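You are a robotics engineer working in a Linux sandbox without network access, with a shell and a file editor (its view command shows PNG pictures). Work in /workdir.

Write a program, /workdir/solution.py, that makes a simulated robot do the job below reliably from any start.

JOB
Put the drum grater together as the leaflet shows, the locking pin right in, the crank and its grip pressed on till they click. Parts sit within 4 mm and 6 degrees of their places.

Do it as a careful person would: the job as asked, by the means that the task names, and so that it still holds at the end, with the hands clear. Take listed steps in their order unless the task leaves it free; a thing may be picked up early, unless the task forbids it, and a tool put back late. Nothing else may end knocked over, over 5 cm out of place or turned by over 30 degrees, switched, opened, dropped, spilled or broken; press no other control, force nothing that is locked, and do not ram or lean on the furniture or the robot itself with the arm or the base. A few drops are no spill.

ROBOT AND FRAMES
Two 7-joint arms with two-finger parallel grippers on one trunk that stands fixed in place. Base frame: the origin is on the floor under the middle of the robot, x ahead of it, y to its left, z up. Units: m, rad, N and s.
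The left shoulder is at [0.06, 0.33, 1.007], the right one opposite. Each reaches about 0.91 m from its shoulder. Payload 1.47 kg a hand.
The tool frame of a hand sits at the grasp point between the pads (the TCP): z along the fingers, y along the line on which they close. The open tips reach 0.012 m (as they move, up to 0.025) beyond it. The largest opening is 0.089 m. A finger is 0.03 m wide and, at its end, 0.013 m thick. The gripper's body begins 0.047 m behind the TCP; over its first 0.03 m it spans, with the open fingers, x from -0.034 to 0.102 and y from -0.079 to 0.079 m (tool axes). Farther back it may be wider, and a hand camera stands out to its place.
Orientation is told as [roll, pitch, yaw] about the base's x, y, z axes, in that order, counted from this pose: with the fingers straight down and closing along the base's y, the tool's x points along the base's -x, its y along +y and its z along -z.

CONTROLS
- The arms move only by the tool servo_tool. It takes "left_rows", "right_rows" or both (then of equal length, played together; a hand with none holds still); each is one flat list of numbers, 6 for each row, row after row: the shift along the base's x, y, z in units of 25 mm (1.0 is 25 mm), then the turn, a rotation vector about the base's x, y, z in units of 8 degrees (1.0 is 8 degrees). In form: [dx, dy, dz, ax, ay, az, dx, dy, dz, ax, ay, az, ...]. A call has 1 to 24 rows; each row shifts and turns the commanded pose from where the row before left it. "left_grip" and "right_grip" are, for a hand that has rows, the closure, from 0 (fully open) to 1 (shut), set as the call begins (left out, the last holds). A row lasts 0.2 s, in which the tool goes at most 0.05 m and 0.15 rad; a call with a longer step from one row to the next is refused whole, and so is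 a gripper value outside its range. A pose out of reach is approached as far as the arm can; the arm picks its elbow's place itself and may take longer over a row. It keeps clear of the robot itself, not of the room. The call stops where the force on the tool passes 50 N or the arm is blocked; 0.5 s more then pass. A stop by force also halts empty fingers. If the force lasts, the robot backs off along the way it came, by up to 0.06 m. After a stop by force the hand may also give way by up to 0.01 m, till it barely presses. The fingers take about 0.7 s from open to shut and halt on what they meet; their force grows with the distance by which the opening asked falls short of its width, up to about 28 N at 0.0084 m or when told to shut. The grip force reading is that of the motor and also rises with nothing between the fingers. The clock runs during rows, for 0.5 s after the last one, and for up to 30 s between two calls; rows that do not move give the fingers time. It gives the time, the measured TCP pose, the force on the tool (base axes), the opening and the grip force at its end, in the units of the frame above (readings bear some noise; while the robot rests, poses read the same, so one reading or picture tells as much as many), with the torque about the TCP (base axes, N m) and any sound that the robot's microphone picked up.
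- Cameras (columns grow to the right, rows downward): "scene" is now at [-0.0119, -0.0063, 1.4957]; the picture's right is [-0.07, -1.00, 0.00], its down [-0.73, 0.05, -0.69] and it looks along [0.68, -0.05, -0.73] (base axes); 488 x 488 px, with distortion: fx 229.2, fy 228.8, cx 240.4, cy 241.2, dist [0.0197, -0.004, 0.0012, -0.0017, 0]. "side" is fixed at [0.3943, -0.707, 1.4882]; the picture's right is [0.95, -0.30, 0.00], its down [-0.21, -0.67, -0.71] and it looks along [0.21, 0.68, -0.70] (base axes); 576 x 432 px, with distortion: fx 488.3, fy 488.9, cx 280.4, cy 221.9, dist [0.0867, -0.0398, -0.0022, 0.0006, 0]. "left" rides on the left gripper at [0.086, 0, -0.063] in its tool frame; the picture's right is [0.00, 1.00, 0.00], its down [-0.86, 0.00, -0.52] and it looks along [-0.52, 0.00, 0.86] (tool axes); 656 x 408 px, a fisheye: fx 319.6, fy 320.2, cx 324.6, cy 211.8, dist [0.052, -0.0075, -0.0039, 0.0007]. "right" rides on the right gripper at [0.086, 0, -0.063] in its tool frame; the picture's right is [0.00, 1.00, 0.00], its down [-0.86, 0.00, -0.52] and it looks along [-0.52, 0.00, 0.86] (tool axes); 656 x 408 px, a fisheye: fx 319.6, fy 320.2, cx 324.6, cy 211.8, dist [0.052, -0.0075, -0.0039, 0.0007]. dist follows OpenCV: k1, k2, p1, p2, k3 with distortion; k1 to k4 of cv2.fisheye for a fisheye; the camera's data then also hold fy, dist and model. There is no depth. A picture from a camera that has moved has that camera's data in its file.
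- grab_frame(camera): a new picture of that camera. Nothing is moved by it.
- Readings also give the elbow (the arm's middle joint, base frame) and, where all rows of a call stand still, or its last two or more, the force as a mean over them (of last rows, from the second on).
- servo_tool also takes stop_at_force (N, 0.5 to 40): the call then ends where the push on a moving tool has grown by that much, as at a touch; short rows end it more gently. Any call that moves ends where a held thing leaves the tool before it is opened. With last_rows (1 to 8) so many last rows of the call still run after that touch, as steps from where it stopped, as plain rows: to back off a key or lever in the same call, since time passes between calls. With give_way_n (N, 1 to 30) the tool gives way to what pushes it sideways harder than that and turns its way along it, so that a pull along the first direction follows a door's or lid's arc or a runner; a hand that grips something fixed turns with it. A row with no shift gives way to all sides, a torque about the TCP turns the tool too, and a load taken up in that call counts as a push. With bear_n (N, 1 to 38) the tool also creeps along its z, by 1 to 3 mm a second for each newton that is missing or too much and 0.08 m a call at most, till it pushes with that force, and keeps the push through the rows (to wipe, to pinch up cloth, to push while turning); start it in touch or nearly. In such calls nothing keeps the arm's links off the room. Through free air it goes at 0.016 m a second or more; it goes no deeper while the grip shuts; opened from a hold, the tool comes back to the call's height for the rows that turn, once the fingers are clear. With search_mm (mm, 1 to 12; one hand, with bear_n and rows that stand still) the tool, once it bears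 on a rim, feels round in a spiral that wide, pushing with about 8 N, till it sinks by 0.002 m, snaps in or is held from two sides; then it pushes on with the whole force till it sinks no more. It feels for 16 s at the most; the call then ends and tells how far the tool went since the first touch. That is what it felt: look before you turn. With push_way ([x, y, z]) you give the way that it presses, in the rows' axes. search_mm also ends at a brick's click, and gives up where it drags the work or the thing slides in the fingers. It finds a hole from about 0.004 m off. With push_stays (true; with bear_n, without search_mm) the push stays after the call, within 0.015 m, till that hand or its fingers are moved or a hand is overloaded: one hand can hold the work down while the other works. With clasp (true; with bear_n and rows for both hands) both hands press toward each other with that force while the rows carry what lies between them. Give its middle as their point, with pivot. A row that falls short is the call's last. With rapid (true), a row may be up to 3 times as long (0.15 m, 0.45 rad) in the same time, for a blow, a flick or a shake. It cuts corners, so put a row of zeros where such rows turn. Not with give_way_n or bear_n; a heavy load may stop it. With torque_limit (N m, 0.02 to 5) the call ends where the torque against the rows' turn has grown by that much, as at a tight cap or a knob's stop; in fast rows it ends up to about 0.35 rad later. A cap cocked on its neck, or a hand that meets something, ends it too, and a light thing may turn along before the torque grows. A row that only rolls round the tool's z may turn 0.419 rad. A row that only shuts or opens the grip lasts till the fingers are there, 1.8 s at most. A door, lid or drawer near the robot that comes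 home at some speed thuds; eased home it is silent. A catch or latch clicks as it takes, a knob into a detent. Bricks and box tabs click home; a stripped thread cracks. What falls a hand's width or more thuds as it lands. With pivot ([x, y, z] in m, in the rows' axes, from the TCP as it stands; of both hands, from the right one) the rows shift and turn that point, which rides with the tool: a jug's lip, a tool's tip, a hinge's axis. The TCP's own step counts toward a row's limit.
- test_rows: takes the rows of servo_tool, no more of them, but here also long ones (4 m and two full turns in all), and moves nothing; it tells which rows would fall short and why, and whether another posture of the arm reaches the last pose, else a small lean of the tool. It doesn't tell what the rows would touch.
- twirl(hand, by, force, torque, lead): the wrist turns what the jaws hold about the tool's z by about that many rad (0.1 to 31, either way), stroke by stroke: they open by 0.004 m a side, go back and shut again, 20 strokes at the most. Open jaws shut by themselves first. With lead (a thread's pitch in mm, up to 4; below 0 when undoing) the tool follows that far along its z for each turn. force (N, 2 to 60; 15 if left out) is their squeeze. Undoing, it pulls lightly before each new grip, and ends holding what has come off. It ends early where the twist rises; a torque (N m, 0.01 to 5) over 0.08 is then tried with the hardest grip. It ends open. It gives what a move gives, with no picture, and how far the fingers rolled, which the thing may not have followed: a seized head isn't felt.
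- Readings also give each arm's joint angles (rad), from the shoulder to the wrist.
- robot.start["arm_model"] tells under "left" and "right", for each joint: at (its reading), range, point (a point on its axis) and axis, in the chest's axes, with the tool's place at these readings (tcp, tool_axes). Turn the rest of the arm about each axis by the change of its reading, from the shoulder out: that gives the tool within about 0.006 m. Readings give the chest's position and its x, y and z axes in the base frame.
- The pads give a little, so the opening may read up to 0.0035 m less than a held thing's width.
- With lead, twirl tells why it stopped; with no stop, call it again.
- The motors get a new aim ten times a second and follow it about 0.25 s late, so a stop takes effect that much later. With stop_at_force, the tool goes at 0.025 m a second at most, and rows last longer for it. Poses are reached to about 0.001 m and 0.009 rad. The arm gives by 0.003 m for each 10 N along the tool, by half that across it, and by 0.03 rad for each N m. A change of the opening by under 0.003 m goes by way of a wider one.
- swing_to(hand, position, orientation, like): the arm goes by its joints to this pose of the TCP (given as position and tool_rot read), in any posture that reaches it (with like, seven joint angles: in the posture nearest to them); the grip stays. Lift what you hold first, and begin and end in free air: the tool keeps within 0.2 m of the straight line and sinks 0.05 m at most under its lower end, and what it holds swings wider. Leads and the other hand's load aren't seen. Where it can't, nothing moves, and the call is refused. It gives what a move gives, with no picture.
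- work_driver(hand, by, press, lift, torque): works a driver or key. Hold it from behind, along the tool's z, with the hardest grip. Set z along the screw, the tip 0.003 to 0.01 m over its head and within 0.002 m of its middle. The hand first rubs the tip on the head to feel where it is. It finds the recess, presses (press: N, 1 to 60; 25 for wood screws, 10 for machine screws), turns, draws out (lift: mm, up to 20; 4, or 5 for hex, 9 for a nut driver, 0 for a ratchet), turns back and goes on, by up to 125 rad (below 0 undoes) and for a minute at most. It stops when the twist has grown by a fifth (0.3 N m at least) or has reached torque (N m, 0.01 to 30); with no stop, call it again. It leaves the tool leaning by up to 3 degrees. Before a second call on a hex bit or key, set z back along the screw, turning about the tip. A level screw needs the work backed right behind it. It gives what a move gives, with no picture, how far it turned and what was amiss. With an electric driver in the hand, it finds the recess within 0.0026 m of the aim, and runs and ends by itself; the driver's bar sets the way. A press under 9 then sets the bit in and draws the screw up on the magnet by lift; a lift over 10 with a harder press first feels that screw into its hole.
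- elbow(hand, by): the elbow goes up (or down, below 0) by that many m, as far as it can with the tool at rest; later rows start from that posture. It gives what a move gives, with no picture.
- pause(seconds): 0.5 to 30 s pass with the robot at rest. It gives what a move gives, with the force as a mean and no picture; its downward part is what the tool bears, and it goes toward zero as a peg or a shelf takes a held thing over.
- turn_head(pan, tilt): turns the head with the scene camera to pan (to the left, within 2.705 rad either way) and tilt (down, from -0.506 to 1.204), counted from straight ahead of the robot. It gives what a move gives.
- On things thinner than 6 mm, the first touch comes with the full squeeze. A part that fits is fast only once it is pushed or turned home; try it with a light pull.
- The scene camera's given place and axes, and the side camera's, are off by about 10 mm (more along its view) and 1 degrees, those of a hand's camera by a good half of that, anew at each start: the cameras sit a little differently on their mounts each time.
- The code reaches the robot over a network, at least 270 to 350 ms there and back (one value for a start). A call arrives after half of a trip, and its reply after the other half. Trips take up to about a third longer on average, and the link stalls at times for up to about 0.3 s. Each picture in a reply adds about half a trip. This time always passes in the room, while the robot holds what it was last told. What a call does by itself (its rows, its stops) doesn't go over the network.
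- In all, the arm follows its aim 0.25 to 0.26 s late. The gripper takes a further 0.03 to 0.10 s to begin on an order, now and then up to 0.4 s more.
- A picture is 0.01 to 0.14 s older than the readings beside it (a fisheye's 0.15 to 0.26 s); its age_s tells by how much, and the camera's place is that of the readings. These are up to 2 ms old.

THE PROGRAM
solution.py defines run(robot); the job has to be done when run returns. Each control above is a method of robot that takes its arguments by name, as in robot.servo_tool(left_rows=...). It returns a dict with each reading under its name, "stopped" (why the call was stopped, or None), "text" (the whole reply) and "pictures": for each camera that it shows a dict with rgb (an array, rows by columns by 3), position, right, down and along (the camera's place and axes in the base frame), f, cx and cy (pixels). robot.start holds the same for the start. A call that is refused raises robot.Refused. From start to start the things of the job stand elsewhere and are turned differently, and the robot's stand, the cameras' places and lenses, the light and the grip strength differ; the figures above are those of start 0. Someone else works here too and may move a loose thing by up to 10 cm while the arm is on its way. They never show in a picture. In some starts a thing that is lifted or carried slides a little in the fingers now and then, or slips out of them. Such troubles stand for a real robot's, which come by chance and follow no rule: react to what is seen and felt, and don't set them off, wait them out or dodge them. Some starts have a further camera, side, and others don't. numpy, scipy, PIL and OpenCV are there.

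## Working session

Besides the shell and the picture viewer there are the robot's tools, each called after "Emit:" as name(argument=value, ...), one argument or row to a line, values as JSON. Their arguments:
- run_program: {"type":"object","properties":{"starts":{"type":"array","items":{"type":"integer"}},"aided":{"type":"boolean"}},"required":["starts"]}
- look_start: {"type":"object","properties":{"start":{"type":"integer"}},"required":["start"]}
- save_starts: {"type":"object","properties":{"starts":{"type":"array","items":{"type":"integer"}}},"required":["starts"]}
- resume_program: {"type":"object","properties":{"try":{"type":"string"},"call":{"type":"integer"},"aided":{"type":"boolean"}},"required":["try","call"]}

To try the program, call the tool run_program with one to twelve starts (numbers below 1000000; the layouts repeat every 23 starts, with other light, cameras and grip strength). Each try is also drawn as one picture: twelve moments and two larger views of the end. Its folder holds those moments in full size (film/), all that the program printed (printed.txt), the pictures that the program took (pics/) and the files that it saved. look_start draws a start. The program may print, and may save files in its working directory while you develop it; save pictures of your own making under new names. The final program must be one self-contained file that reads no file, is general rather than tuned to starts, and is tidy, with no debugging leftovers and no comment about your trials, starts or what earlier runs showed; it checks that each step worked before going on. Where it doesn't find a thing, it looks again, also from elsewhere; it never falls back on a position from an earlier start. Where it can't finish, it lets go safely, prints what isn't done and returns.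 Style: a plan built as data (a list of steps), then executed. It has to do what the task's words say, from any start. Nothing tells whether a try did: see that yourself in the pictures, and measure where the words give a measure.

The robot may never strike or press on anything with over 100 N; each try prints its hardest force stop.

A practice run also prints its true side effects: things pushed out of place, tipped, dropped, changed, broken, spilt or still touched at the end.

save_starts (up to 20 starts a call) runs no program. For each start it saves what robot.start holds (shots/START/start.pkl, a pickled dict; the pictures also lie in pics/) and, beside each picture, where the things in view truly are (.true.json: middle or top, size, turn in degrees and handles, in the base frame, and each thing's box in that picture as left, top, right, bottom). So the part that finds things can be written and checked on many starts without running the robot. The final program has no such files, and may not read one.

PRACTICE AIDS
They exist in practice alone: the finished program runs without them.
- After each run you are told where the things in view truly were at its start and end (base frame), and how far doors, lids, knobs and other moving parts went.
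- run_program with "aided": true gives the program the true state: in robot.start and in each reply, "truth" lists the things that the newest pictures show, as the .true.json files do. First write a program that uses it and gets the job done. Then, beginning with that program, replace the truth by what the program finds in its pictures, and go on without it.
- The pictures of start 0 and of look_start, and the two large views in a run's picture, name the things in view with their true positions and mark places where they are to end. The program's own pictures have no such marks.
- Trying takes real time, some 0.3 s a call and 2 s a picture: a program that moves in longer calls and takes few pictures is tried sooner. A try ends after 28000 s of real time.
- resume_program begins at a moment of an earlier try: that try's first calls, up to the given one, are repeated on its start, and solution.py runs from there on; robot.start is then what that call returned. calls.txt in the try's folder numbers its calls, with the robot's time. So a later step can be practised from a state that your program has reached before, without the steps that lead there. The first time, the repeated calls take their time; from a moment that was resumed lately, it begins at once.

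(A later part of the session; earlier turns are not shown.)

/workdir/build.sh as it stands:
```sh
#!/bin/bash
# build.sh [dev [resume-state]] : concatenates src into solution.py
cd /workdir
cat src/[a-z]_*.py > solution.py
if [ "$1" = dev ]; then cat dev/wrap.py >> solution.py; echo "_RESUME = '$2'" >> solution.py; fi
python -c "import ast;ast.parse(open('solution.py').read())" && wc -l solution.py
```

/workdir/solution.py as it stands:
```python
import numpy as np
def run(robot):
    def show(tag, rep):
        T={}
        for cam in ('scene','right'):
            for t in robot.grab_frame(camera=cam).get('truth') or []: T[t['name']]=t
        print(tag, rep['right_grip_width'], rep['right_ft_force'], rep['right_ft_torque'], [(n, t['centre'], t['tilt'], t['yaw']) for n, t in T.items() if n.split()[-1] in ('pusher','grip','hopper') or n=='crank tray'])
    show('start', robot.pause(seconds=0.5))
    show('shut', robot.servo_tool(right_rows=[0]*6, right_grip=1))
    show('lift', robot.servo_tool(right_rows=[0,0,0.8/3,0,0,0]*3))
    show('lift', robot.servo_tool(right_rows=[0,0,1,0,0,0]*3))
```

```bash
cd /workdir; cat src/i_*.py
```

```text
# --------------------------------------------------------------------- job

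@dataclass
class Step:
    """One picture of the leaflet.

    seat: where the part ends, in the frame of the part it goes on; way: how it goes in, in the foot's axes;
    run and mouth: mm before the seat where it lines up and where it may first touch;
    force: the push (N) that it may take; play: how far (mm) from its seat it may show;
    until: it is pushed until it is "felt", until it "clicks", or until it is "near" and sinks the rest by itself;
    brace: a part that the other hand holds meanwhile; finish: what the hand does before it lets go.
    """
    part: str
    action: str = "insert"
    on: str = "foot"
    seat: np.ndarray = None
    way: tuple = (0, 0, -1)
    run: float = 0
    mouth: float = 0
    force: float = 7
    play: float = 4
    hands: tuple = HANDS
    until: str = "felt"
    brace: str = None
    finish: str = None

    @property
    def home(self):
        """The seat in the foot's frame."""
        return self.seat if self.on == "foot" else STEPS[self.on].home @ self.seat


PLAN = [
    Step("foot", "slide"),
    Step("tub", seat=at(-58, 0, 16), run=40, mouth=6, force=5),
    Step("column", seat=at(24, 0, 16), run=44, mouth=28),
    Step("housing", on="column", seat=at(0, 0, 64), run=48, mouth=32),
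    Step("pin", on="housing", seat=at(0, -15, 15.5) @ rz(90), way=(0, 1, 0), run=72, mouth=47),
    Step("drum", on="housing", seat=at(0, 0, 65.6), way=(1, 0, 0), run=126, mouth=82, force=5, play=8,
         hands=("left",)),
    Step("crank", on="drum", seat=at(71, 0, -31.3), way=(-1, 0, 0), run=37, mouth=21, force=10, play=7,
         hands=("right",), until="clicks", brace="drum"),
    Step("grip", on="crank", seat=at(20.4, 0, -31), way=(-1, 0, 0), run=38, mouth=22, play=5,
         hands=("right",), until="clicks", finish="hang_crank"),
    Step("hopper", on="housing", seat=at(0, 0, 107), run=30, mouth=13, force=6),
    Step("pusher", on="housing", seat=at(0, 0, 88), run=68, mouth=33, force=5, play=6, until="near"),
    Step("last look", "check"),
]
STEPS = {step.part: step for step in PLAN}
FITTINGS = [step for step in PLAN if step.action == "insert"]
ATTEMPTS = 6
NUDGES = np.array([(0, 0), (2, 0), (-2, 0), (0, 2), (0, -2), (2, 2), (-2, -2), (2, -2), (-2, 2)]) * MM


def seeing(position, azimuth, tilt):
    """The tool pose that puts the hand's camera at this position."""
    pose = tool((0, 0, 0), azimuth, tilt)
    return shifted(pose, position - (pose @ CAMERA)[:3, 3])


def lookouts(*stations):
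    """Poses for both hands, from (x, y, z, azimuth, tilt) of the left camera."""
    return [{hand: seeing(np.array([x, y * SIDE[hand], z]), azimuth * SIDE[hand], tilt) for hand in HANDS}
            for x, y, z, azimuth, tilt in stations]


SURVEYS = [
    lookouts((0.56, 0.15, 1.11, -90, 31), (0.72, 0.15, 1.11, -25, 35), (0.72, 0.42, 1.11, 5, 35),
             (0.50, 0.42, 1.11, 15, 35)),
    lookouts((0.48, 0.16, 1.08, -70, 25), (0.66, 0.18, 1.1, -70, 31), (0.75, 0.3, 1.08, -10, 40),
             (0.66, 0.52, 1.08, 30, 40), (0.53, 0.33, 1.08, 0, 30)),
]
HOME = SURVEYS[0][-1]


def other(hand):
    return HANDS[1 - HANDS.index(hand)]


class Job:
    """Carries out the steps.

    loads: by hand, the part it holds and that part's pose in the tool frame;
    started: parts that lie on the assembly but are not home; passed: the steps done that fit no part.
    """

    def __init__(self, robot):
        self.rig = Rig(robot)
        self.scene = Scene(self.rig.mounts)
        self.planner = Planner(self.scene)
        self.loads = {}
        self.started = set()
        self.passed = set()
        self.setbacks = Counter()
        self.first_views = [self.rig.view(hand, robot.start) for hand in HANDS]

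    # moving about

    def route(self, hand, goal, opening, then=()):
        rig = self.rig
        for poses in self.planner.routes(hand, rig.aim[hand], rig.twist(hand), goal, max(opening, rig.opening(hand)),
                                         self.loads.get(hand)):
            if rig.reaches(hand, [*poses, *then]):
                return poses
        return None

    def unwind(self, hand, twist, opening):
        """Resets the arm's posture, at a place where its upper arm stands upright."""
        rig, aside = self.rig, np.array([0.535, 0.33 * SIDE[hand], 1.02])
        upright = (turn(swing(rig.aim[hand][:3, 2], -UP)) @ rig.aim[hand])[:3, :3]
        retreat = self.route(hand, frame(aside, upright), opening)
        rig.follow({hand: retreat or line(rig.aim[hand], pulled_in(hand, shifted(rig.aim[hand], UP * 0.1)))})
        rig.raise_elbow(hand)
        rig.unwind(hand, tool(aside, SIDE[hand] * np.clip(twist, -140, 140)))

    def checked_route(self, hand, goal, opening, then=()):
        """A route that the arm can follow, if need be after unwinding it."""
        self.rig.raise_elbow(hand)
        poses = None if self.rig.wound(hand) else self.route(hand, goal, opening, then)
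        if poses is None:
            self.unwind(hand, wrist(hand, goal)[1], opening)
            poses = self.route(hand, goal, opening, then)
        if poses is None:
            raise Setback(f"the {hand} arm can't get there")
        return poses

    def travel(self, goals, opening=None, then=()):
        """Takes hands to their goals over everything on the table."""
        paths = {hand: self.checked_route(hand, goal, opening or 0, then) for hand, goal in goals.items()}
        stopped = self.rig.follow(paths, opening)
        for hand, goal in goals.items():
            metres, degrees = apart(self.rig.pose(hand), goal)
            if stopped or metres > 0.02 or degrees > 6:
                raise Setback(f"the {hand} hand did not arrive: {stopped}")

    def go_home(self, *hands):
        away = [hand for hand in hands if apart(self.rig.aim[hand], HOME[hand])[0] > 0.02]
        for hand in away:
            self.travel({hand: HOME[hand]})

    # looking

    def survey(self, stations):
        """Looks the whole table over with both hands, and gives the merit of each loose part's find."""
        scene, views = self.scene, self.first_views
        self.first_views = []
        for goals in stations:
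            self.travel(goals, OPEN)
            views += self.rig.look(*HANDS)
        if not scene.marks:
            scene.take_in(views)
        atlas = scene.atlas(views)
        if scene.marks:
            scene.find_assembly(atlas)
        merits = {name: scene.find(name, atlas) for name in PARTS if name != "foot" and name not in scene.seats}
        if not scene.marks:
            scene.calibrate(views)
        return merits

    def side_views(self, *hands):
        """Two views of the assembly from each hand's own side."""
        views = []
        for hand, way in itertools.product(hands, (-1, 1)):
            self.go_home(other(hand))
            end = rz(90 + 90 * SIDE[hand]) @ seeing(np.array([191, 45 * way, 240]) * MM, 25 * way, -12)
            self.travel({hand: self.scene.poses["foot"] @ at(24, 0, 0) @ end}, OPEN)
            views += self.rig.look(hand)
        return views

    def inspect(self, step, views, rival=0):
        """Tells whether the views show the part home, and notes if it is partly in; rival: the merit to beat."""
        scene, name = self.scene, step.part
        self.started.discard(name)
        scene.seats.pop(name, None)
        pose, off, belief = scene.sight_part(step, views)
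        if belief < max(rival, PLAUSIBLE):
            return False
        if off > step.play * MM or (step.until == "clicks" and name not in self.rig.clicked):
            self.started.add(name)
            scene.poses[name] = pose
            return False
        scene.seats[name] = step.home if PARTS[name].hinge is None else inv(scene.poses["foot"]) @ pose
        scene.poses.pop(name, None)
        return True

    # handling parts

    def hover(self, hand, pose, grasp):
        """Brings the open hand over a part at this pose."""
        goal = pose @ grasp.pose
        self.travel({hand: backed(goal, STANDOFF)}, grasp.opening, [goal])

    def approach(self, move):
        """Brings the hand over the part, and tells whether the part still lies as the move expects."""
        self.go_home(other(move.hand))
        self.hover(move.hand, self.scene.poses[move.part], move.grasp)
        return self.scene.confirm(move.part, *self.rig.look(move.hand))

    def reach_down(self, hand, goal):
        """Brings the open fingers round a part, and tells whether they got there."""
        rig, start = self.rig, pulled_in(hand, backed(goal, STANDOFF - 10))
        rig.follow({hand: line(rig.aim[hand], start, 0.005, 0.04) + line(start, goal, 0.005)}, stop_at_force=7)
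        return apart(rig.pose(hand), goal)[0] < 3.5 * MM

    def key_in(self, hand, goal):
        """Sets the shut fingers into the foot's socket, like a square key, and tells whether they got in."""
        rig = self.rig
        if rig.go(hand, backed(goal, 26), 0.005, stop_at_force=10):
            return False
        rig.stay(hand, 5, bear_n=15, search_mm=3)
        entered = rig.pose(hand)[2, 3] < goal[2, 3] + 4 * MM
        rig.go(hand, backed(rig.aim[hand], 4), 0.002)
        return entered

    def shut(self, hand, name, pose, grasp):
        """Shuts the fingers on the part at this pose, and tells whether they have it and nothing else."""
        rig = self.rig
        for _ in range(2):
            missed = (inv(rig.pose(hand)) @ pose @ grasp.pose)[:3, 3] * [1, 0, 1]
            rig.stay(hand, opening=0)
            if grasp.fits(rig.opening(hand)):
                self.loads[hand], rig.holds[hand] = (name, frame(missed) @ inv(grasp.pose)), grasp.width
                return True
            rig.stay(hand, opening=grasp.opening)
            rig.go(hand, backed(rig.aim[hand], 1.5))
        return False

    def take(self, move):
        """Takes hold of a loose part. If it is not where it was seen, the hand backs off and finds it again."""
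        rig, scene, hand, name, grasp = self.rig, self.scene, move.hand, move.part, move.grasp
        goal = scene.poses[name] @ grasp.pose
        arrived = self.reach_down(hand, goal) if grasp.width else self.key_in(hand, goal)
        if (arrived and scene.in_place(name, *rig.look(hand))[1]
                and (not grasp.width or self.shut(hand, name, scene.poses[name], grasp))):
            return True
        rig.go(hand, pulled_in(hand, backed(goal, STANDOFF)), 0.01)
        rig.go(hand, pulled_in(hand, shifted(rig.aim[hand], UP * 0.06)), opening=OPEN)
        if scene.confirm(name, *rig.look(hand)):
            self.planner.failures[hand, id(grasp)] += 1
        return False

    def take_fitted(self, hand, name, pose, grasp):
        """Takes hold of a part on the assembly, from just over it."""
        goal = pose @ grasp.pose
        if not (self.reach_down(hand, goal) and self.shut(hand, name, pose, grasp)):
            self.rig.go(hand, backed(goal, STANDOFF), 0.008)
            self.planner.failures[hand, id(grasp)] += 1
            raise Setback(f"the fingers did not get round the {name}")

    def carry(self, move):
        goal = move.target @ inv(self.loads[move.hand][1])
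        self.travel({move.hand: shifted(goal, move.entry)}, then=[goal])

    def line_up(self, move, step=None):
        """Corrects by sight how the held part stands before its spot, or the step's seat; gives the tool's goal."""
        rig, scene, hand, name = self.rig, self.scene, move.hand, move.part
        target, twin = move.target, step and min(PARTS[name].twins, key=lambda turned: apart(
            scene.seat(step) @ turned, move.target)[1])
        for _ in range(3):
            view, = rig.look(hand)
            hold, score = scene.fit_held(name, self.loads[hand][1], view)
            if score < PLAUSIBLE:
                raise Setback(f"the {name} can't be made out in the fingers")
            self.loads[hand] = name, hold
            if step:
                target = scene.sight_seat(step, view, [(name, view.tool @ hold)]) @ twin
            goal = target @ inv(hold)
            metres, degrees = apart(rig.aim[hand], shifted(goal, move.entry))
            if metres < 5 * MM and degrees < 4:
                break
            rig.go(hand, shifted(goal, move.entry), 0.005, stop_at_force=10)
        return goal

    def push(self, hand, goal, entry, mouth, beyond, force):
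        """Feeds the part in, slowly where it may touch, and tells whether the force stopped it."""
        rig, left, poses = self.rig, length(entry) / MM, []
        while left > -beyond:
            left = max(-beyond, left - (1.5 if abs(left - mouth) < 6 or left < 7 else 5))
            poses.append(shifted(goal, unit(entry) * left * MM))
        return rig.follow({hand: line(rig.aim[hand], shifted(goal, entry), 0.003, 0.03) + poses}, stop_at_force=force)

    def ease(self):
        """Lets the holding hands give way until they barely press."""
        rig = self.rig
        for _ in range(4):
            strained = [hand for hand in self.loads if length(rig.force(hand)) > 3]
            if strained:
                rig.follow({hand: line(rig.aim[hand], shifted(rig.aim[hand], rig.force(hand) * 0.25 * MM), 0.002)
                            for hand in strained})

    def release(self, hand):
        """Opens as far as there is room, and draws back along the fingers."""
        rig, scene = self.rig, self.scene
        self.ease()
        name, _ = self.loads.pop(hand)
        rig.holds.pop(hand, None)
        clouds = scene.clouds(skip=[name]).values()
        for room in (16, 11, 6.5):
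            opening = min(OPEN, rig.opening(hand) + room * MM)
            sweep = arm_sweep(hand, [backed(rig.aim[hand], back) for back in (0, 20, 40)], opening)
            if min(gap(sweep, cloud) for cloud in clouds) > 2 * MM:
                break
        rig.stay(hand, opening=opening)
        clear = backed(rig.aim[hand], 35)
        rig.follow({hand: line(rig.aim[hand], clear, 0.008) + line(clear, pulled_in(hand, backed(clear, 30)), 0.015)})

    def set_down(self, move):
        """Puts the held part on its spot."""
        self.carry(move)
        self.push(move.hand, self.line_up(move), move.entry, 0, 4, 4)
        self.scene.poses[move.part], self.scene.views[move.part] = move.target, []
        self.release(move.hand)

    def fetch(self, next_move):
        """Makes moves until the final one has its part in the hand; all but the foot are lifted."""
        for _ in range(12):
            move = next_move()
            if move is None:
                return None
            if self.approach(move) and self.take(move):
                if move.part != "foot":
                    self.rig.go(move.hand, shifted(self.rig.aim[move.hand], UP * LIFT), 0.007)
                if move.final:
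                    return move
                self.set_down(move)
        raise Setback("the parts keep being in the way")

    # the steps

    def slide(self, step):
        """Slides the foot to where both arms can work on it, tub side to the left."""
        rig, scene, paths = self.rig, self.scene, []

        def next_move():
            move, paths[:] = self.planner.foot_move(FITTINGS)
            return move and self.planner.unblocking(move)

        for _ in range(4):
            move = self.fetch(next_move)
            if move is None:
                self.passed.add(step.part)
                return
            hand, grasp = move.hand, move.grasp
            self.loads.clear()
            rig.holds.clear()
            start = rig.aim[hand] @ inv(paths[0] @ grasp.pose)
            rig.follow({hand: [shifted(pose @ grasp.pose, (start @ pose - pose)[:3, 3] * UP) for pose in paths]})
            rig.stay(hand, 3, give_way_n=2)
            foot = rig.pose(hand) @ inv(grasp.pose)
            scene.poses["foot"] = frame([*foot[:2, 3], TABLE]) @ rz(heading(foot))
            rig.stay(hand, opening=grasp.opening)
            rig.go(hand, backed(rig.aim[hand], 35), 0.005)
            rig.go(hand, backed(rig.aim[hand], 55), opening=OPEN)
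            scene.refit_foot(*rig.look(hand))
        raise Setback("the foot would not slide to its spot")

    def bring(self, step):
        """Gets the step's part into a hand, before its seat, and gives that move."""
        scene, planner, name = self.scene, self.planner, step.part
        if name in self.started:
            pose, seat = scene.poses[name], scene.seat(step)
            move = planner.to_seat(step, pose, [min(PARTS[name].twins, key=lambda twin: apart(seat @ twin, pose)[1])])
            if move is None or move.blockers:
                raise Setback(f"the {name} is partly in and can't be taken hold of")
            self.go_home(other(move.hand))
            self.hover(move.hand, pose, move.grasp)
            self.take_fitted(move.hand, name, pose, move.grasp)
            return replace(move, entry=unit(move.entry) * (apart(pose, move.target)[0] + 3 * MM))
        if name not in scene.poses:
            raise Setback(f"the {name} was not found")
        move = self.fetch(lambda: planner.next_move(step))
        self.carry(move)
        return move

    def insert(self, step):
        """Fetches a part, pushes it home and looks whether it sits."""
        rig, scene = self.rig, self.scene
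        move = self.bring(step)
        hand = move.hand
        if step.brace:
            self.brace(other(hand), STEPS[step.brace])
        for _ in range(3):
            goal = self.line_up(move, step)
            if self.home_in(step, hand, goal, move.entry):
                break
            rig.go(hand, shifted(goal, move.entry), 0.004)
        else:
            self.planner.failures[hand, id(move.grasp)] += 1
            raise Setback(f"the {step.part} would not go in")
        scene.seats[step.part] = inv(scene.poses["foot"]) @ move.target
        if step.finish:
            getattr(self, step.finish)(hand)
        for holder in (hand, other(hand)):
            if holder in self.loads:
                self.release(holder)
        seen_home = not step.brace and self.inspect(step, rig.look(hand))
        if not (seen_home or self.inspect(step, self.side_views(hand))):
            raise Setback(f"the {step.part} does not sit right")

    def home_in(self, step, hand, goal, entry):
        """Pushes the lined-up part in, trying again a little aside if it catches; tells whether it is home."""
        rig, way, clicks = self.rig, -unit(entry), step.until == "clicks"
        across = self.scene.poses["foot"][:3, :3][:, np.equal(step.way, 0)]
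        braced = {holder: rig.aim[holder] for holder in self.loads}

        def advance(metres, pace, **options):
            goals = {**braced, hand: shifted(rig.aim[hand], way * metres)}
            return rig.follow({holder: line(rig.aim[holder], goals[holder], pace) for holder in goals}, **options)

        rig.listen_for(step.part)
        for nudge in NUDGES:
            stopped = self.push(hand, shifted(goal, across @ nudge), entry, step.mouth,
                                -2 if step.until == "near" else 1, min(step.force, 7))
            short = (goal - rig.pose(hand))[:3, 3] @ way
            if step.part in rig.clicked or short < min(6, step.mouth / 2) * MM:
                break
            entry = -way * (short + 5 * MM)
            advance(-5 * MM, 0.003)
        else:
            return False
        for _ in range(0 if step.until == "near" else 7):
            pressed = -rig.force(hand) @ way > step.force * (1 if clicks else 0.6)
            if step.part in rig.clicked or pressed or (stopped and not clicks):
                break
            stopped = advance(2 * MM, 0.001, stop_at_force=step.force)
        return step.part in rig.clicked or not clicks

    def brace(self, hand, step):
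        """Takes hold of a fitted part and moves it right home, so that it stays while another is pressed on it."""
        rig, scene, grasp = self.rig, self.scene, PARTS[step.part].grasps[0]
        self.hover(hand, scene.seat(step), grasp)
        pose, _, belief = scene.sight_part(step, rig.look(hand))
        if belief < PLAUSIBLE:
            raise Setback(f"the {step.part} can't be made out")
        short = scene.way(step) * ((scene.seat(step) - pose)[:3, 3] @ scene.way(step))
        self.take_fitted(hand, step.part, shifted(scene.seat(step), -short), grasp)
        rig.go(hand, shifted(rig.aim[hand], short), 0.001, stop_at_force=5)

    def hang_crank(self, hand):
        """Turns the crank straight down by its grip, and tugs on it: that tests both catches and draws the drum home."""
        rig, scene = self.rig, self.scene
        foot, start = scene.poses["foot"], rig.aim[hand]
        hub, outward = apply(foot @ STEPS["crank"].home, HUB), foot[:3, 0]
        grip = (start @ self.loads[hand][1])[:3, 3]
        degrees = np.degrees(np.arctan2((hub - grip) @ foot[:3, 1], (hub - grip)[2]))
        poses = []
        for share in np.linspace(0, 1, int(abs(degrees) / 3) + 2):
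            moved = apply(about(hub, turn(outward * np.radians(degrees * share))), grip)
            poses.append(shifted(about(grip, turn(outward * np.radians(np.clip(degrees, -25, 25) * share))) @ start,
                                 moved - grip))
        rig.follow({hand: poses}, stop_at_force=12)
        self.ease()
        scene.seats.update(crank=STEPS["crank"].home, grip=STEPS["grip"].home)
        if not rig.go(hand, shifted(rig.aim[hand], outward * 0.024), 0.001, stop_at_force=4):
            del scene.seats["grip"]
            rig.go(hand, shifted(rig.aim[hand], outward * 0.025), 0.005)
            raise Setback("the grip came off when it was tugged")

    def check(self, step):
        """Looks from both sides whether the parts that could have worked loose are still home."""
        views = self.side_views(*HANDS)
        for name in ("tub", "pin", "drum", "crank", "grip", "hopper"):
            if not self.inspect(STEPS[name], views):
                raise Setback(f"the {name} has worked loose")
        self.passed.add(step.part)

    # setbacks

    def let_go(self):
        """Lets go of parts on the assembly, and feels others back down to where they were taken from."""
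        rig, scene = self.rig, self.scene
        for hand, (name, _) in list(self.loads.items()):
            if hand not in rig.holds and rig.opening(hand) < 1.5 * MM:
                del self.loads[hand]
            elif name in scene.seats or name in self.started:
                self.release(hand)
        for hand, (name, hold) in list(self.loads.items()):
            move = Move(name, hand, None, scene.poses[name], UP * (0.025 if hand in rig.holds else 0.06))
            self.go_home(other(hand))
            self.carry(move)
            self.push(hand, move.target @ inv(hold), move.entry, 0, 10, 4)
            self.release(hand)

    def review(self, step):
        """Lets go, and finds out where everything is; each time from other places."""
        self.let_go()
        merits = self.survey(SURVEYS[self.setbacks[step.part] % len(SURVEYS)])
        self.started.clear()
        doubtful = [STEPS[name] for name in (step.on, step.part) if name in PARTS and self.setbacks[step.part]
                    and (merits.get(name, 1) < 0.6 or name in self.scene.seats and PARTS[name].hinge is not None)]
        views = self.side_views(*HANDS) if doubtful else []
        for each in doubtful:
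            if each.on == "foot" or each.on in self.scene.seats:
                self.inspect(each, views, merits.get(each.part, 0))

    def pending(self):
        return [step for step in PLAN if step.part not in {*self.passed, *self.scene.seats}]

    def work(self):
        """Does the first step that is not done, again and again; after a setback it looks things over first."""
        unsure = True
        while self.pending() and self.setbacks[self.pending()[0].part] < ATTEMPTS:
            step = self.pending()[0]
            try:
                getattr(self, "review" if unsure else step.action)(step)
                unsure = False
            except Setback as setback:
                print(f"Setback with the {step.part}: {setback}")
                self.setbacks[step.part] += 1
                unsure = True


def run(robot):
    job = Job(robot)
    job.work()
    try:
        job.let_go()
        job.go_home(*HANDS)
    except Setback as setback:
        print(f"Could not clear the hands: {setback}")
    left = [step.part for step in job.pending()]
    print("Not done: " + ", ".join(left) if left else "The grater is put together.")
```

```bash
cd /workdir; ./build.sh dev; ls dev; ls runs | tail -20; df -h . | tail -1; free -m
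```

```text
2058 solution.py
L
S
armblob.py
cal.pkl
cal11.pkl
cam.py
dims.py
dims2.py
dims3.py
e1.py
e2.py
e3.py
e4.py
e5.py
e6.py
e7.py
e8.py
e9.py
ed.py
geo.py
kin.py
layouts.py
mlib.py
models0.py
mont.py
ortho.py
rect.py
survey0.py
sv.py
t1.py
t10.py
t11.py
t12.py
t13.py
t14.py
t15.py
t16.py
t17.py
t18.py
t19.py
t2.py
t20.py
t21.py
t22.py
t23.py
t24.py
t25.py
t26.py
t27.py
t28.py
t3.py
t4.py
t5.py
t6.py
t7.py
t8.py
t9.py
tl.py
vis.py
wrap.py
xlib.py
zoom.py
024_start46
024_start47
024_start54
024_start57
025_start47
025_start57
026_start57
027_start47
027_start48
027_start49
027_start50
027_start51
027_start52
027_start53
027_start55
027_start56
027_start58
027_start59
027_start60
028_start50
/dev/vda        252G  6.9G   75G   9% /
               total        used        free      shared  buff/cache   available
Mem:            3987         421        3431          13         392        3566
Swap:              0           0           0
```

Emit:
run_program(
  starts=[61,62,63,64,65],
  aided=true,
)

```text
start 61: the program ran to its end; ended at 696 s after 322 calls; force stops 0; side effects: none; picture: runs/029_start61/film.png
truly, at the start (base frame, m): grater foot middle [0.729, 0.124, 0.762], turned -38.0 degrees; catch tub middle [0.756, 0.353, 0.769], turned -177.0 degrees; grater column middle [0.537, 0.018, 0.788], turned -74.0 degrees; grater housing middle [0.795, -0.056, 0.8], turned 15.0 degrees; locking pin middle [0.587, 0.309, 0.752], turned -89.0 degrees; grater drum middle [0.663, 0.39, 0.767], turned 89.0 degrees; feed hopper middle [0.825, -0.231, 0.761], turned -54.0 degrees; food pusher middle [0.733, -0.322, 0.785], turned -177.0 degrees; grater crank middle [0.601, -0.177, 0.756], turned 0.0 degrees; crank grip middle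 [0.58, -0.274, 0.756], turned 90.0 degrees; red napkin middle [0.666, -0.746, 0.762]; drum tray middle [0.678, 0.385, 0.746], turned -89.0 degrees
truly, at the end (base frame, m): grater foot middle [0.618, 0.076, 0.762], turned -76.0 degrees; catch tub middle [0.604, 0.133, 0.781], turned 104.0 degrees; grater column middle [0.624, 0.052, 0.804], turned -76.0 degrees; grater housing middle [0.624, 0.053, 0.88], turned -78.0 degrees; locking pin middle [0.607, 0.048, 0.835], turned -78.0 degrees; grater drum middle [0.623, 0.055, 0.885], turned -168.0 degrees; feed hopper middle [0.624, 0.053, 0.944], turned 102.0 degrees; food pusher middle [0.625, 0.053, 0.949], turned -169.0 degrees; grater crank middle [0.638, -0.015, 0.854], turned 6.0 degrees; crank grip middle [0.642, -0.035, 0.823], turned 12.0 degrees; drum tray middle [0.678, 0.385, 0.746], turned -89.0 degrees; crank tray middle [0.695, -0.214, 0.746], turned -90.0 degrees
The grater is put together.

start 62: the program ran to its end; ended at 748 s after 328 calls; force stops 0; side effects: none; picture: runs/029_start62/film.png
truly, at the start (base frame, m): grater foot middle [0.717, 0.124, 0.762], turned 12.0 degrees; catch tub middle [0.724, 0.412, 0.769], turned -175.0 degrees; grater column middle [0.501, 0.118, 0.788], turned -63.0 degrees; grater housing middle [0.729, -0.045, 0.8], turned -24.0 degrees; locking pin middle [0.527, 0.334, 0.752], turned -90.0 degrees; grater drum middle [0.605, 0.414, 0.767], turned 89.0 degrees; feed hopper middle [0.606, -0.293, 0.761], turned 102.0 degrees; food pusher middle [0.695, -0.283, 0.785], turned -50.0 degrees; grater crank middle [0.483, -0.205, 0.756], turned 2.0 degrees; crank grip middle [0.465, -0.303, 0.756], turned 92.0 degrees; crank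 tray middle [0.579, -0.239, 0.746], turned -88.0 degrees; drum tray middle [0.62, 0.408, 0.746], turned -90.0 degrees; grater leaflet middle [0.963, 0.11, 0.873], turned -90.0 degrees
truly, at the end (base frame, m): grater foot middle [0.484, 0.047, 0.762], turned -87.0 degrees; catch tub middle [0.481, 0.105, 0.781], turned 93.0 degrees; grater column middle [0.485, 0.022, 0.804], turned -87.0 degrees; grater housing middle [0.486, 0.023, 0.88], turned -86.0 degrees; locking pin middle [0.468, 0.021, 0.835], turned -86.0 degrees; grater drum middle [0.486, 0.025, 0.885], turned -177.0 degrees; feed hopper middle [0.486, 0.023, 0.944], turned 94.0 degrees; food pusher middle [0.485, 0.022, 0.949], turned 5.0 degrees; grater crank middle [0.49, -0.046, 0.854], turned -6.0 degrees; crank grip middle [0.492, -0.066, 0.823], turned -176.0 degrees; drum tray middle [0.62, 0.408, 0.746], turned -90.0 degrees; crank tray middle [0.579, -0.239, 0.746], turned -88.0 degrees; red napkin middle [0.566, -0.746, 0.762]
The grater is put together.

start 63: the program ran to its end; ended at 1177 s after 617 calls; force stops 0; side effects: none; picture: runs/029_start63/film.png
truly, at the start (base frame, m): grater foot middle [0.519, 0.039, 0.762], turned -169.0 degrees; catch tub middle [0.731, 0.124, 0.765], turned 138.0 degrees; grater column middle [0.403, 0.413, 0.788], turned -2.0 degrees; grater housing middle [0.759, -0.155, 0.804], turned -170.0 degrees; locking pin middle [0.495, 0.273, 0.752], turned -91.0 degrees; grater drum middle [0.574, 0.352, 0.767], turned 83.0 degrees; feed hopper middle [0.754, -0.02, 0.757], turned 109.0 degrees; food pusher middle [0.411, -0.107, 0.781], turned 122.0 degrees; grater crank middle [0.523, -0.2, 0.756], turned 2.0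 degrees; crank grip middle [0.506, -0.298, 0.756], turned 99.0 degrees; drum tray middle [0.589, 0.346, 0.746], turned -91.0 degrees; crank tray middle [0.618, -0.233, 0.746], turned -88.0 degrees
truly, at the end (base frame, m): grater foot middle [0.481, 0.045, 0.762], turned -95.0 degrees; catch tub middle [0.486, 0.102, 0.781], turned 85.0 degrees; grater column middle [0.479, 0.02, 0.804], turned -95.0 degrees; grater housing middle [0.478, 0.021, 0.88], turned -95.0 degrees; locking pin middle [0.461, 0.022, 0.835], turned -96.0 degrees; grater drum middle [0.479, 0.022, 0.885], turned 175.0 degrees; feed hopper middle [0.708, 0.063, 0.757], turned -50.0 degrees; food pusher middle [0.411, -0.107, 0.781], turned 122.0 degrees; grater crank middle [0.473, -0.048, 0.854], turned -20.0 degrees; crank grip middle [0.472, -0.069, 0.823], turned 178.0 degrees; drum tray middle [0.588, 0.346, 0.746], turned -91.0 degrees; crank tray middle [0.618, -0.233, 0.746], turned -88.0 degrees
Setback with the hopper: the part slipped in the left hand
Setback with the hopper: the fingers did not get round the hopper
Setback with the hopper: the fingers did not get round the hopper
Setback with the hopper: the fingers did not get round the hopper
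Setback with the hopper: the fingers did not get round the hopper
Setback with the hopper: the fingers did not get round the hopper
Not done: hopper, pusher, last look

start 64: the program ran to its end; ended at 655 s after 296 calls; force stops 0; side effects: none; picture: runs/029_start64/film.png
truly, at the start (base frame, m): grater foot middle [0.474, -0.067, 0.762], turned -89.0 degrees; catch tub middle [0.766, -0.009, 0.765], turned -63.0 degrees; grater column middle [0.544, 0.081, 0.788], turned -92.0 degrees; grater housing middle [0.603, -0.198, 0.8], turned 70.0 degrees; locking pin middle [0.515, 0.153, 0.752], turned -87.0 degrees; grater drum middle [0.587, 0.238, 0.767], turned 88.0 degrees; feed hopper middle [0.772, -0.149, 0.757], turned 122.0 degrees; food pusher middle [0.628, -0.323, 0.785], turned -132.0 degrees; grater crank middle [0.501, -0.327, 0.756], turned 0.0 degrees; crank grip middle [0.48, -0.424, 0.756], turned 89.0 degrees; drum tray middle [0.603, 0.234, 0.746], turned -87.0 degrees; crank tray middle [0.595, -0.364, 0.746], turned -90.0 degrees
truly, at the end (base frame, m): grater foot middle [0.474, -0.067, 0.762], turned -89.0 degrees; catch tub middle [0.474, -0.008, 0.781], turned -89.0 degrees; grater column middle [0.474, -0.092, 0.804], turned -89.0 degrees; grater housing middle [0.474, -0.09, 0.88], turned -89.0 degrees; locking pin middle [0.457, -0.091, 0.835], turned -90.0 degrees; grater drum middle [0.474, -0.088, 0.885], turned -179.0 degrees; feed hopper middle [0.474, -0.091, 0.944], turned 91.0 degrees; food pusher middle [0.473, -0.092, 0.949], turned -89.0 degrees; grater crank middle [0.475, -0.16, 0.854], turned -61.0 degrees; crank grip middle [0.476, -0.18, 0.823], turned 0.0 degrees; crank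 tray middle [0.595, -0.364, 0.746], turned -90.0 degrees; drum tray middle [0.603, 0.234, 0.746], turned -87.0 degrees
The grater is put together.

start 65: the program ran to its end; ended at 1472 s after 716 calls; force stops 0; side effects: none; picture: runs/029_start65/film.png
truly, at the start (base frame, m): grater foot middle [0.601, -0.088, 0.762], turned -102.0 degrees; catch tub middle [0.745, 0.263, 0.769], turned -173.0 degrees; grater column middle [0.476, -0.088, 0.788], turned 4.0 degrees; grater housing middle [0.785, -0.34, 0.804], turned -75.0 degrees; locking pin middle [0.588, 0.107, 0.752], turned -80.0 degrees; grater drum middle [0.651, 0.199, 0.767], turned 98.0 degrees; feed hopper middle [0.797, -0.161, 0.757], turned -2.0 degrees; food pusher middle [0.626, -0.268, 0.781], turned -148.0 degrees; grater crank middle [0.57, -0.403, 0.756], turned 0.0 degrees; crank grip middle [0.548, -0.5, 0.756], turned 95.0 degrees; drum tray middle [0.666, 0.196, 0.746], turned -80.0 degrees
truly, at the end (base frame, m): grater foot middle [0.601, -0.088, 0.762], turned -102.0 degrees; catch tub middle [0.613, -0.031, 0.781], turned -102.0 degrees; grater column middle [0.596, -0.113, 0.804], turned 78.0 degrees; grater housing middle [0.596, -0.111, 0.88], turned -102.0 degrees; locking pin middle [0.579, -0.108, 0.835], turned -103.0 degrees; grater drum middle [0.598, -0.1, 0.885], turned 168.0 degrees; feed hopper middle [0.596, -0.112, 0.944], turned 78.0 degrees; food pusher middle [0.597, -0.113, 0.949], turned -102.0 degrees; grater crank middle [0.62, -0.21, 0.76], turned 92.0 degrees; crank grip middle [0.592, -0.213, 0.752], turned 158.0 degrees; crank tray middle [0.664, -0.44, 0.746], turned -90.0 degrees; drum tray middle [0.666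, 0.197, 0.746], turned -81.0 degrees; processor work bowl middle [0.1, 0.61, 0.961], turned -90.0 degrees
Setback with the last look: the grip has worked loose
Setback with the grip: the grip would not go in
Setback with the crank: the crank was not found
Setback with the crank: no grasp takes the crank to its place
Setback with the crank: no grasp takes the crank to its place
Setback with the crank: no grasp takes the crank to its place
Setback with the crank: no grasp takes the crank to its place
Setback with the crank: no grasp takes the crank to its place
Not done: crank, grip, last look
```

```bash
cd /workdir; dev/S 029; dev/L 029_start63 | grep -n "insert hopper" | head; dev/L 029_start63 | awk '/insert hopper/{c++} c>=1' | head -120
```

```text
== 029_start61 322   696s E | The grater is put together.;
== 029_start62 328   748s E | The grater is put together.;
== 029_start63 617  1177s E | Setback with the hopper: the part slipped in the left hand;Setback with the hopper: the fingers did not get round the hopper;Setback with the hopper: the fingers did not get round the hopper;Setback with the hopper: the fingers did not get round the hopper;Setback with the hopper: the fingers did not get round the hopper;Setback with the hopper: the fingers did not get round the hopper;Not done: h
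285 616s . servo lx19 p[748.9 -13.9 985.5] F[ 0. 0.6 -1.9] w0.0 stopped in row 10 (left hand): the held thing left the tool
== 029_start64 296   655s E | The grater is put together.;
== 029_start65 716  1472s E | Setback with the last look: the grip has worked loose;Setback with the grip: the grip would not go in;Setback with the crank: the crank was not found;Setback with the crank: no grasp takes the crank to its place;Setback with the crank: no grasp takes the crank to its place;Setback with the crank: no grasp takes the crank to its place;Setback with the crank: no grasp takes the crank to its place;Se
224 474s . servo rx24 p[ 564.3 -214.3 844.3] F[ 0.4 -0.2 -0.3] w23.2 T[0. 5. 3.] {'stop_at_force': 4} stopped in row 16 (right hand): F heard: pop
335 687s . servo rx7 p[ 561.4 -243.4 845.1] F[ 0.5 -0.1 -0.5] w23.2 T[-3. -3. -1.] heard: pop
312:270 586s insert hopper
357:343 704s insert hopper
392:401 800s insert hopper
433:471 920s insert hopper
471:531 1023s insert hopper
514:602 1145s insert hopper
270 586s insert hopper
270 586s next_move hopper -> 
270 586s approach 
272 592s . servo rx18 p[ 466.2 -412.3 1010.8] F[-0.3 0.3 0. ] w39.0 
273 594s . elbow lx0 p[ 462.4 413.3 1009.7] F[-0.5 0.6 0.4] w62.6 
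275 600s . servo lx24 p[742. 14.5 850.7] F[-0.2 -0.6 0.9] w72.4 
276 601s . servo lx1 p[742. 15.7 831.6] F[-0.1 -0.1 0.1] w72.4 
278 602s in_place hopper -> True score0.68 seen331 err[-0. 0. -0.] yaw0.5 tilt0 
278 602s confirm hopper -> True err[-0.3 -0.1 -0. ] yaw0.2 tilt0 
278 602s take 
278 602s reach_down left 
279 607s . servo lx13 p[752.8 -16.6 778.7] F[ 0. -0.3 -0.2] w72.4 sf7 
281 608s in_place hopper -> True score0.56 seen251 err[-0.2 -0.3 -0. ] yaw0.7 tilt0 
282 611s . servo lx1 p[752.8 -16.7 779.1] F[-0.3 -0.6 0.1] w57.8 
283 612s . servo lx3 p[750.4 -16.3 798.6] F[-1. 0.2 -0.7] w57.8 
283 612s carry 
285 616s . servo lx19 p[748.9 -13.9 985.5] F[ 0. 0.6 -1.9] w0.0 stopped in row 10 (left hand): the held thing left the tool
285 616s SETBACK the part slipped in the left hand
285 616s review hopper
285 616s let_go
285 616s survey 
287 617s . elbow rx0 p[ 466.5 -412.5 1010.7] F[-0.3 0.6 0. ] w39.0 
289 623s . servo lx24 p[474.2 199.5 989.3] F[ 0.9 0.4 -0.7] w88.3 rx24 p[ 461.6 -210.2 986.8] F[-0.7 0.2 0.3] w88.8 
290 625s . servo lx2 p[462.3 207.5 989.4] F[ 0.1 -1. 0. ] w88.3 rx2 p[ 461.6 -210.2 986.8] F[ 0.5 -0.1 -0.2] w88.8 
295 629s . elbow rx0 p[ 461.2 -209.4 986.8] F[ 0. -0.1 0.1] w88.8 
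297 632s . servo lx7 p[ 648.7 219.7 1003.1] F[-0.2 0. -0.2] w88.3 rx7 p[ 648. -215. 999.9] F[0.9 0.2 0.2] w88.8 
303 638s . servo lx11 p[723.3 305.1 975.8] F[-0.8 -0.2 -0.3] w88.3 rx11 p[ 724.5 -306.2 978. ] F[ 0.3 0.4 -0.8] w88.8 
309 644s . servo lx8 p[639.1 506.4 974.6] F[-0.7 0.8 -0.4] w88.3 rx8 p[ 637.4 -507.1 978.6] F[ 1.7 -1.1 -0.5] w88.8 
313 648s . elbow lx0 p[639.4 506. 974.6] F[-0.1 -0.5 -0.4] w88.3 
315 650s . elbow rx0 p[ 638.4 -506.8 978.7] F[-0.2 1. 0.7] w88.8 
317 652s . servo lx8 p[483.4 331.3 983. ] F[ 0.1 0.1 -0.3] w88.3 rx8 p[ 486.3 -328.3 980. ] F[ 0.3 0. -0.1] w88.8 
320 654s find hopper -> 0.00 
320 654s find pusher -> 0.48 err[-0.7 0. 0. ] yaw-2.4 tilt0 
320 654s side_views left right
321 671s . elbow rx0 p[ 486.7 -328.8 980.1] F[-0.3 0.7 -0.3] w88.8 
323 674s . servo rx6 p[ 469.2 -413.3 1008.9] F[-0.2 0.4 -0.5] w88.8 
324 675s . elbow lx0 p[483.5 331.4 983. ] F[ 0.1 -0.1 1. ] w88.3 
326 679s . servo lx14 p[492.3 124.1 938.4] F[-0.5 -0.1 -0.5] w88.3 
330 684s . servo lx9 p[482.9 123.7 935.5] F[ 0. -0.7 0.1] w88.3 
334 691s . servo lx18 p[ 464.9 411.6 1009. ] F[-0.2 -0.2 0.2] w88.3 
335 692s . elbow rx0 p[ 469.1 -412.9 1008.9] F[ 0.5 -0.7 0.4] w88.8 
337 698s . servo rx20 p[466.9 -83.9 937.4] F[-0.2 0.4 0.9] w88.8 
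341 703s . servo rx9 p[475.9 -80.8 936.3] F[0.8 0.6 0.3] w88.8 
343 704s sight_part hopper -> off14.6 merit0.50 est[ 0.1 0.3 14.6] true[ -61.7 224.6 -187. ] tilt180
343 704s inspect hopper 0 -> False
343 704s insert hopper
345 710s . servo rx14 p[ 468.1 -407.6 1009.8] F[0. 0.4 1.4] w88.8 
346 711s . elbow lx0 p[ 465. 411.8 1009.1] F[ 0.9 -0.2 0. ] w88.3 
348 715s . servo lx14 p[ 478.8 18.8 1044.7] F[-0.4 -0.7 -0.9] w71.7 
348 715s take_fitted left hopper 
348 715s reach_down left 
349 719s . servo lx14 p[477.2 21. 979.7] F[-0.2 0.2 -0.5] w71.7 sf7 
350 721s . servo lx1 p[477.1 21.2 980.1] F[ 0.1 -0.2 -0.1] w0.0 
351 722s . servo lx1 p[477.1 21.2 980.1] F[-0.4 0.1 -0.7] w72.0 
352 723s . servo lx1 p[477.2 21.1 982.5] F[ 0.5 -1. -0.3] w72.0 
353 725s . servo lx1 p[477.2 21.1 982. ] F[-0.7 -0.4 -0.9] w0.0 
354 727s . servo lx1 p[477.2 21.1 982. ] F[ 0.2 -0.1 0.2] w72.5 
355 728s . servo lx1 p[477. 21.2 983. ] F[-0.5 -0.5 0. ] w72.5 
356 730s . servo lx8 p[ 477.2 19.1 1044.9] F[-0.2 0.1 -0.2] w72.5 
356 730s SETBACK the fingers did not get round the hopper
356 730s review hopper
356 730s let_go
356 730s survey 
359 736s . servo lx24 p[ 558.3 190.7 1044.4] F[0.3 0.1 0.3] w88.7 rx24 p[ 560.6 -190.3 1009.5] F[-0.7 -0.1 0.1] w88.8 
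360 738s . servo lx2 p[ 557.5 190.4 1012.2] F[0.8 0.6 0.4] w88.7 rx2 p[ 560.7 -190.3 1009.5] F[ 0.8 0.7 -0.7] w88.8 
366 744s . servo lx11 p[ 689.3 167.1 1007.4] F[-0.5 -1. 0.5] w88.7 rx11 p[ 690.1 -164.6 1011.1] F[0.4 1.1 0. ] w88.8 
371 749s . elbow rx0 p[ 689.9 -164.2 1010.9] F[-0.8 -0.6 0.2] w88.8 
373 752s . servo lx9 p[ 686.3 416.1 1007.5] F[-0.2 -0.1 -0.1] w88.7 rx9 p[ 685.9 -416.3 1008.2] F[ 0.9 -0.1 -0.1] w88.8 
379 758s . servo lx8 p[ 465. 411.9 1012.3] F[-0.2 0. -0.3] w88.7 rx8 p[ 466.6 -411.2 1009.7] F[ 0.4 0.1 -0.5] w88.8 
382 759s find hopper -> 0.00 
382 759s find pusher -> 0.55 err[-1.3 0.2 0. ] yaw-3.0 tilt0 
382 759s side_views left right
384 775s . servo lx14 p[492.1 120.2 933.4] F[-0.2 -0.3 0.3] w88.7 
388 780s . servo lx9 p[484.9 124.1 936.5] F[-0.3 -0.5 0.6] w88.7 
392 787s . servo lx18 p[ 465.6 412.4 1009.3] F[-0.2 -0.8 0.3] w88.7 
393 788s . elbow rx0 p[ 466.8 -411.5 1009.8] F[-0.7 -0.2 -0.2] w88.8 
395 793s . servo rx20 p[465.7 -79.5 934.4] F[ 0.5 -0.7 1.1] w88.8 
399 798s . servo rx9 p[474.2 -84.5 937.1] F[ 0.3 0. -0.3] w88.8 
401 800s sight_part hopper -> off14.4 merit0.49 est[ 0.1 -0.2 14.4] true[ -61.7 224.6 -187. ] tilt180
401 800s inspect hopper 0 -> False
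401 800s insert hopper
403 805s . servo rx14 p[ 469.3 -408.2 1011. ] F[ 0.1 -0.6 0.7] w88.8 
405 810s . servo lx18 p[ 476. 21. 1045.9] F[-0.4 -0.7 0.3] w72.0 
405 810s take_fitted left hopper 
405 810s reach_down left 
406 814s . servo lx15 p[477.8 20.4 979.6] F[-0.3 -0.5 -0.4] w72.0 sf7 
407 816s . servo lx1 p[477.8 20.3 979.7] F[ 0.1 -0.7 -0.2] w0.0 
408 817s . servo lx1 p[477.8 20.3 979.7] F[ 0.2 -1.2 -0.1] w71.8 
409 818s . servo lx1 p[477.8 20.3 982.1] F[ 0.5 -0.6 0. ] w71.8 
410 820s . servo lx1 p[477.8 20.3 981.9] F[0.5 1.2 0. ] w0.0 
411 822s . servo lx1 p[477.8 20.3 981.9] F[-0.6 0. 0.3] w71.8 
412 823s . servo lx1 p[476.9 20.2 983. ] F[-0.5 0. -0.2] w72.6 
413 825s . servo lx8 p[ 477.2 20.4 1044.8] F[-0.7 1.3 -0.6] w72.6 
413 825s SETBACK the fingers did not get round the hopper
413 825s review hopper
413 825s let_go
413 825s survey 
416 830s . servo lx15 p[463. 209.8 986.1] F[-0.3 -0.9 0.5] w88.8 rx15 p[ 462.3 -208.7 987.8] F[-0.7 0.5 -0.9] w88.8 
421 834s . elbow rx0 p[ 461.9 -208.3 987. ] F[ 0.8 -0.3 0.7] w88.8 
423 837s . servo lx7 p[ 648.4 220.3 1001.9] F[-0.1 -0.4 0.3] w88.8 rx7 p[ 644.7 -217. 1001.4] F[ 0.1 -0.2 -1.5] w88.8 
428 841s . elbow rx0 p[ 644.4 -217. 1001.3] F[-0.3 -0.3 0.3] w88.8 
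430 844s . servo lx11 p[721.7 301.4 976.1] F[ 0.5 0.7 -0.4] w88.8 rx11 p[ 723.7 -306.3 975.8] F[-0.8 0.1 0.3] w88.8 
435 849s . elbow rx0 p[ 723.6 -306.1 975.9] F[-0.2 0. 0.1] w88.8 
437 852s . servo lx8 p[637.6 505.8 981.5] F[-0.5 -0.1 -0.9] w88.8 rx8 p[ 640.1 -507.7 979.1] F[ 0.3 -0.6 0.1] w88.8 
441 856s . elbow lx0 p[638.1 505.1 980.8] F[-0.5 -0.5 1. ] w88.8 
443 858s . elbow rx0 p[ 640.3 -507.6 978.8] F[ 0. 0.1 -0.4] w88.8 
445 861s . servo lx8 p[486.1 332.4 975.9] F[-0.8 -0.4 0.1] w88.8 rx8 p[ 486.3 -329.2 978.8] F[0.7 0.4 0.2] w88.8 
448 862s find hopper -> 0.44 err[-235.7 -43.2 201.4] yaw-44.4 tilt180 
448 862s find pusher -> 0.43 err[-0.9 0.2 0. ] yaw-3.1 tilt0 
448 862s side_views left right
449 887s . elbow rx0 p[ 486.6 -329.5 978.7] F[-0.1 -0.8 -0.4] w88.8 
451 890s . servo rx6 p[ 469.4 -408.7 1007.3] F[ 0.7 -0.2 0.3] w88.8 
452 891s . elbow lx0 p[485.9 332.6 975.6] F[-0.2 -0.5 0.6] w88.8 
454 895s . servo lx13 p[491. 124.6 938. ] F[-0.2 0.2 0.4] w88.8 
458 900s . servo lx9 p[484.6 121.9 936.8] F[ 0.1 0.3 -0.3] w88.8 
462 907s . servo lx18 p[ 467.1 409.9 1008. ] F[ 0.6 -0.6 0.1] w88.8 
463 908s . elbow rx0 p[ 469.7 -408.2 1007.8] F[-0.7 0.2 0. ] w88.8 
465 913s . servo rx20 p[467. -83.1 937.8] F[-0.2 0.8 0.1] w88.8 
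469 918s . servo rx9 p[475.1 -78.9 935.5] F[ 0.2 0.2 -0.1] w88.8 
471 920s sight_part hopper -> off14.6 merit0.47 est[ 0.1 0.2 14.6] true[ -61.7 224.6 -187. ] tilt180
```

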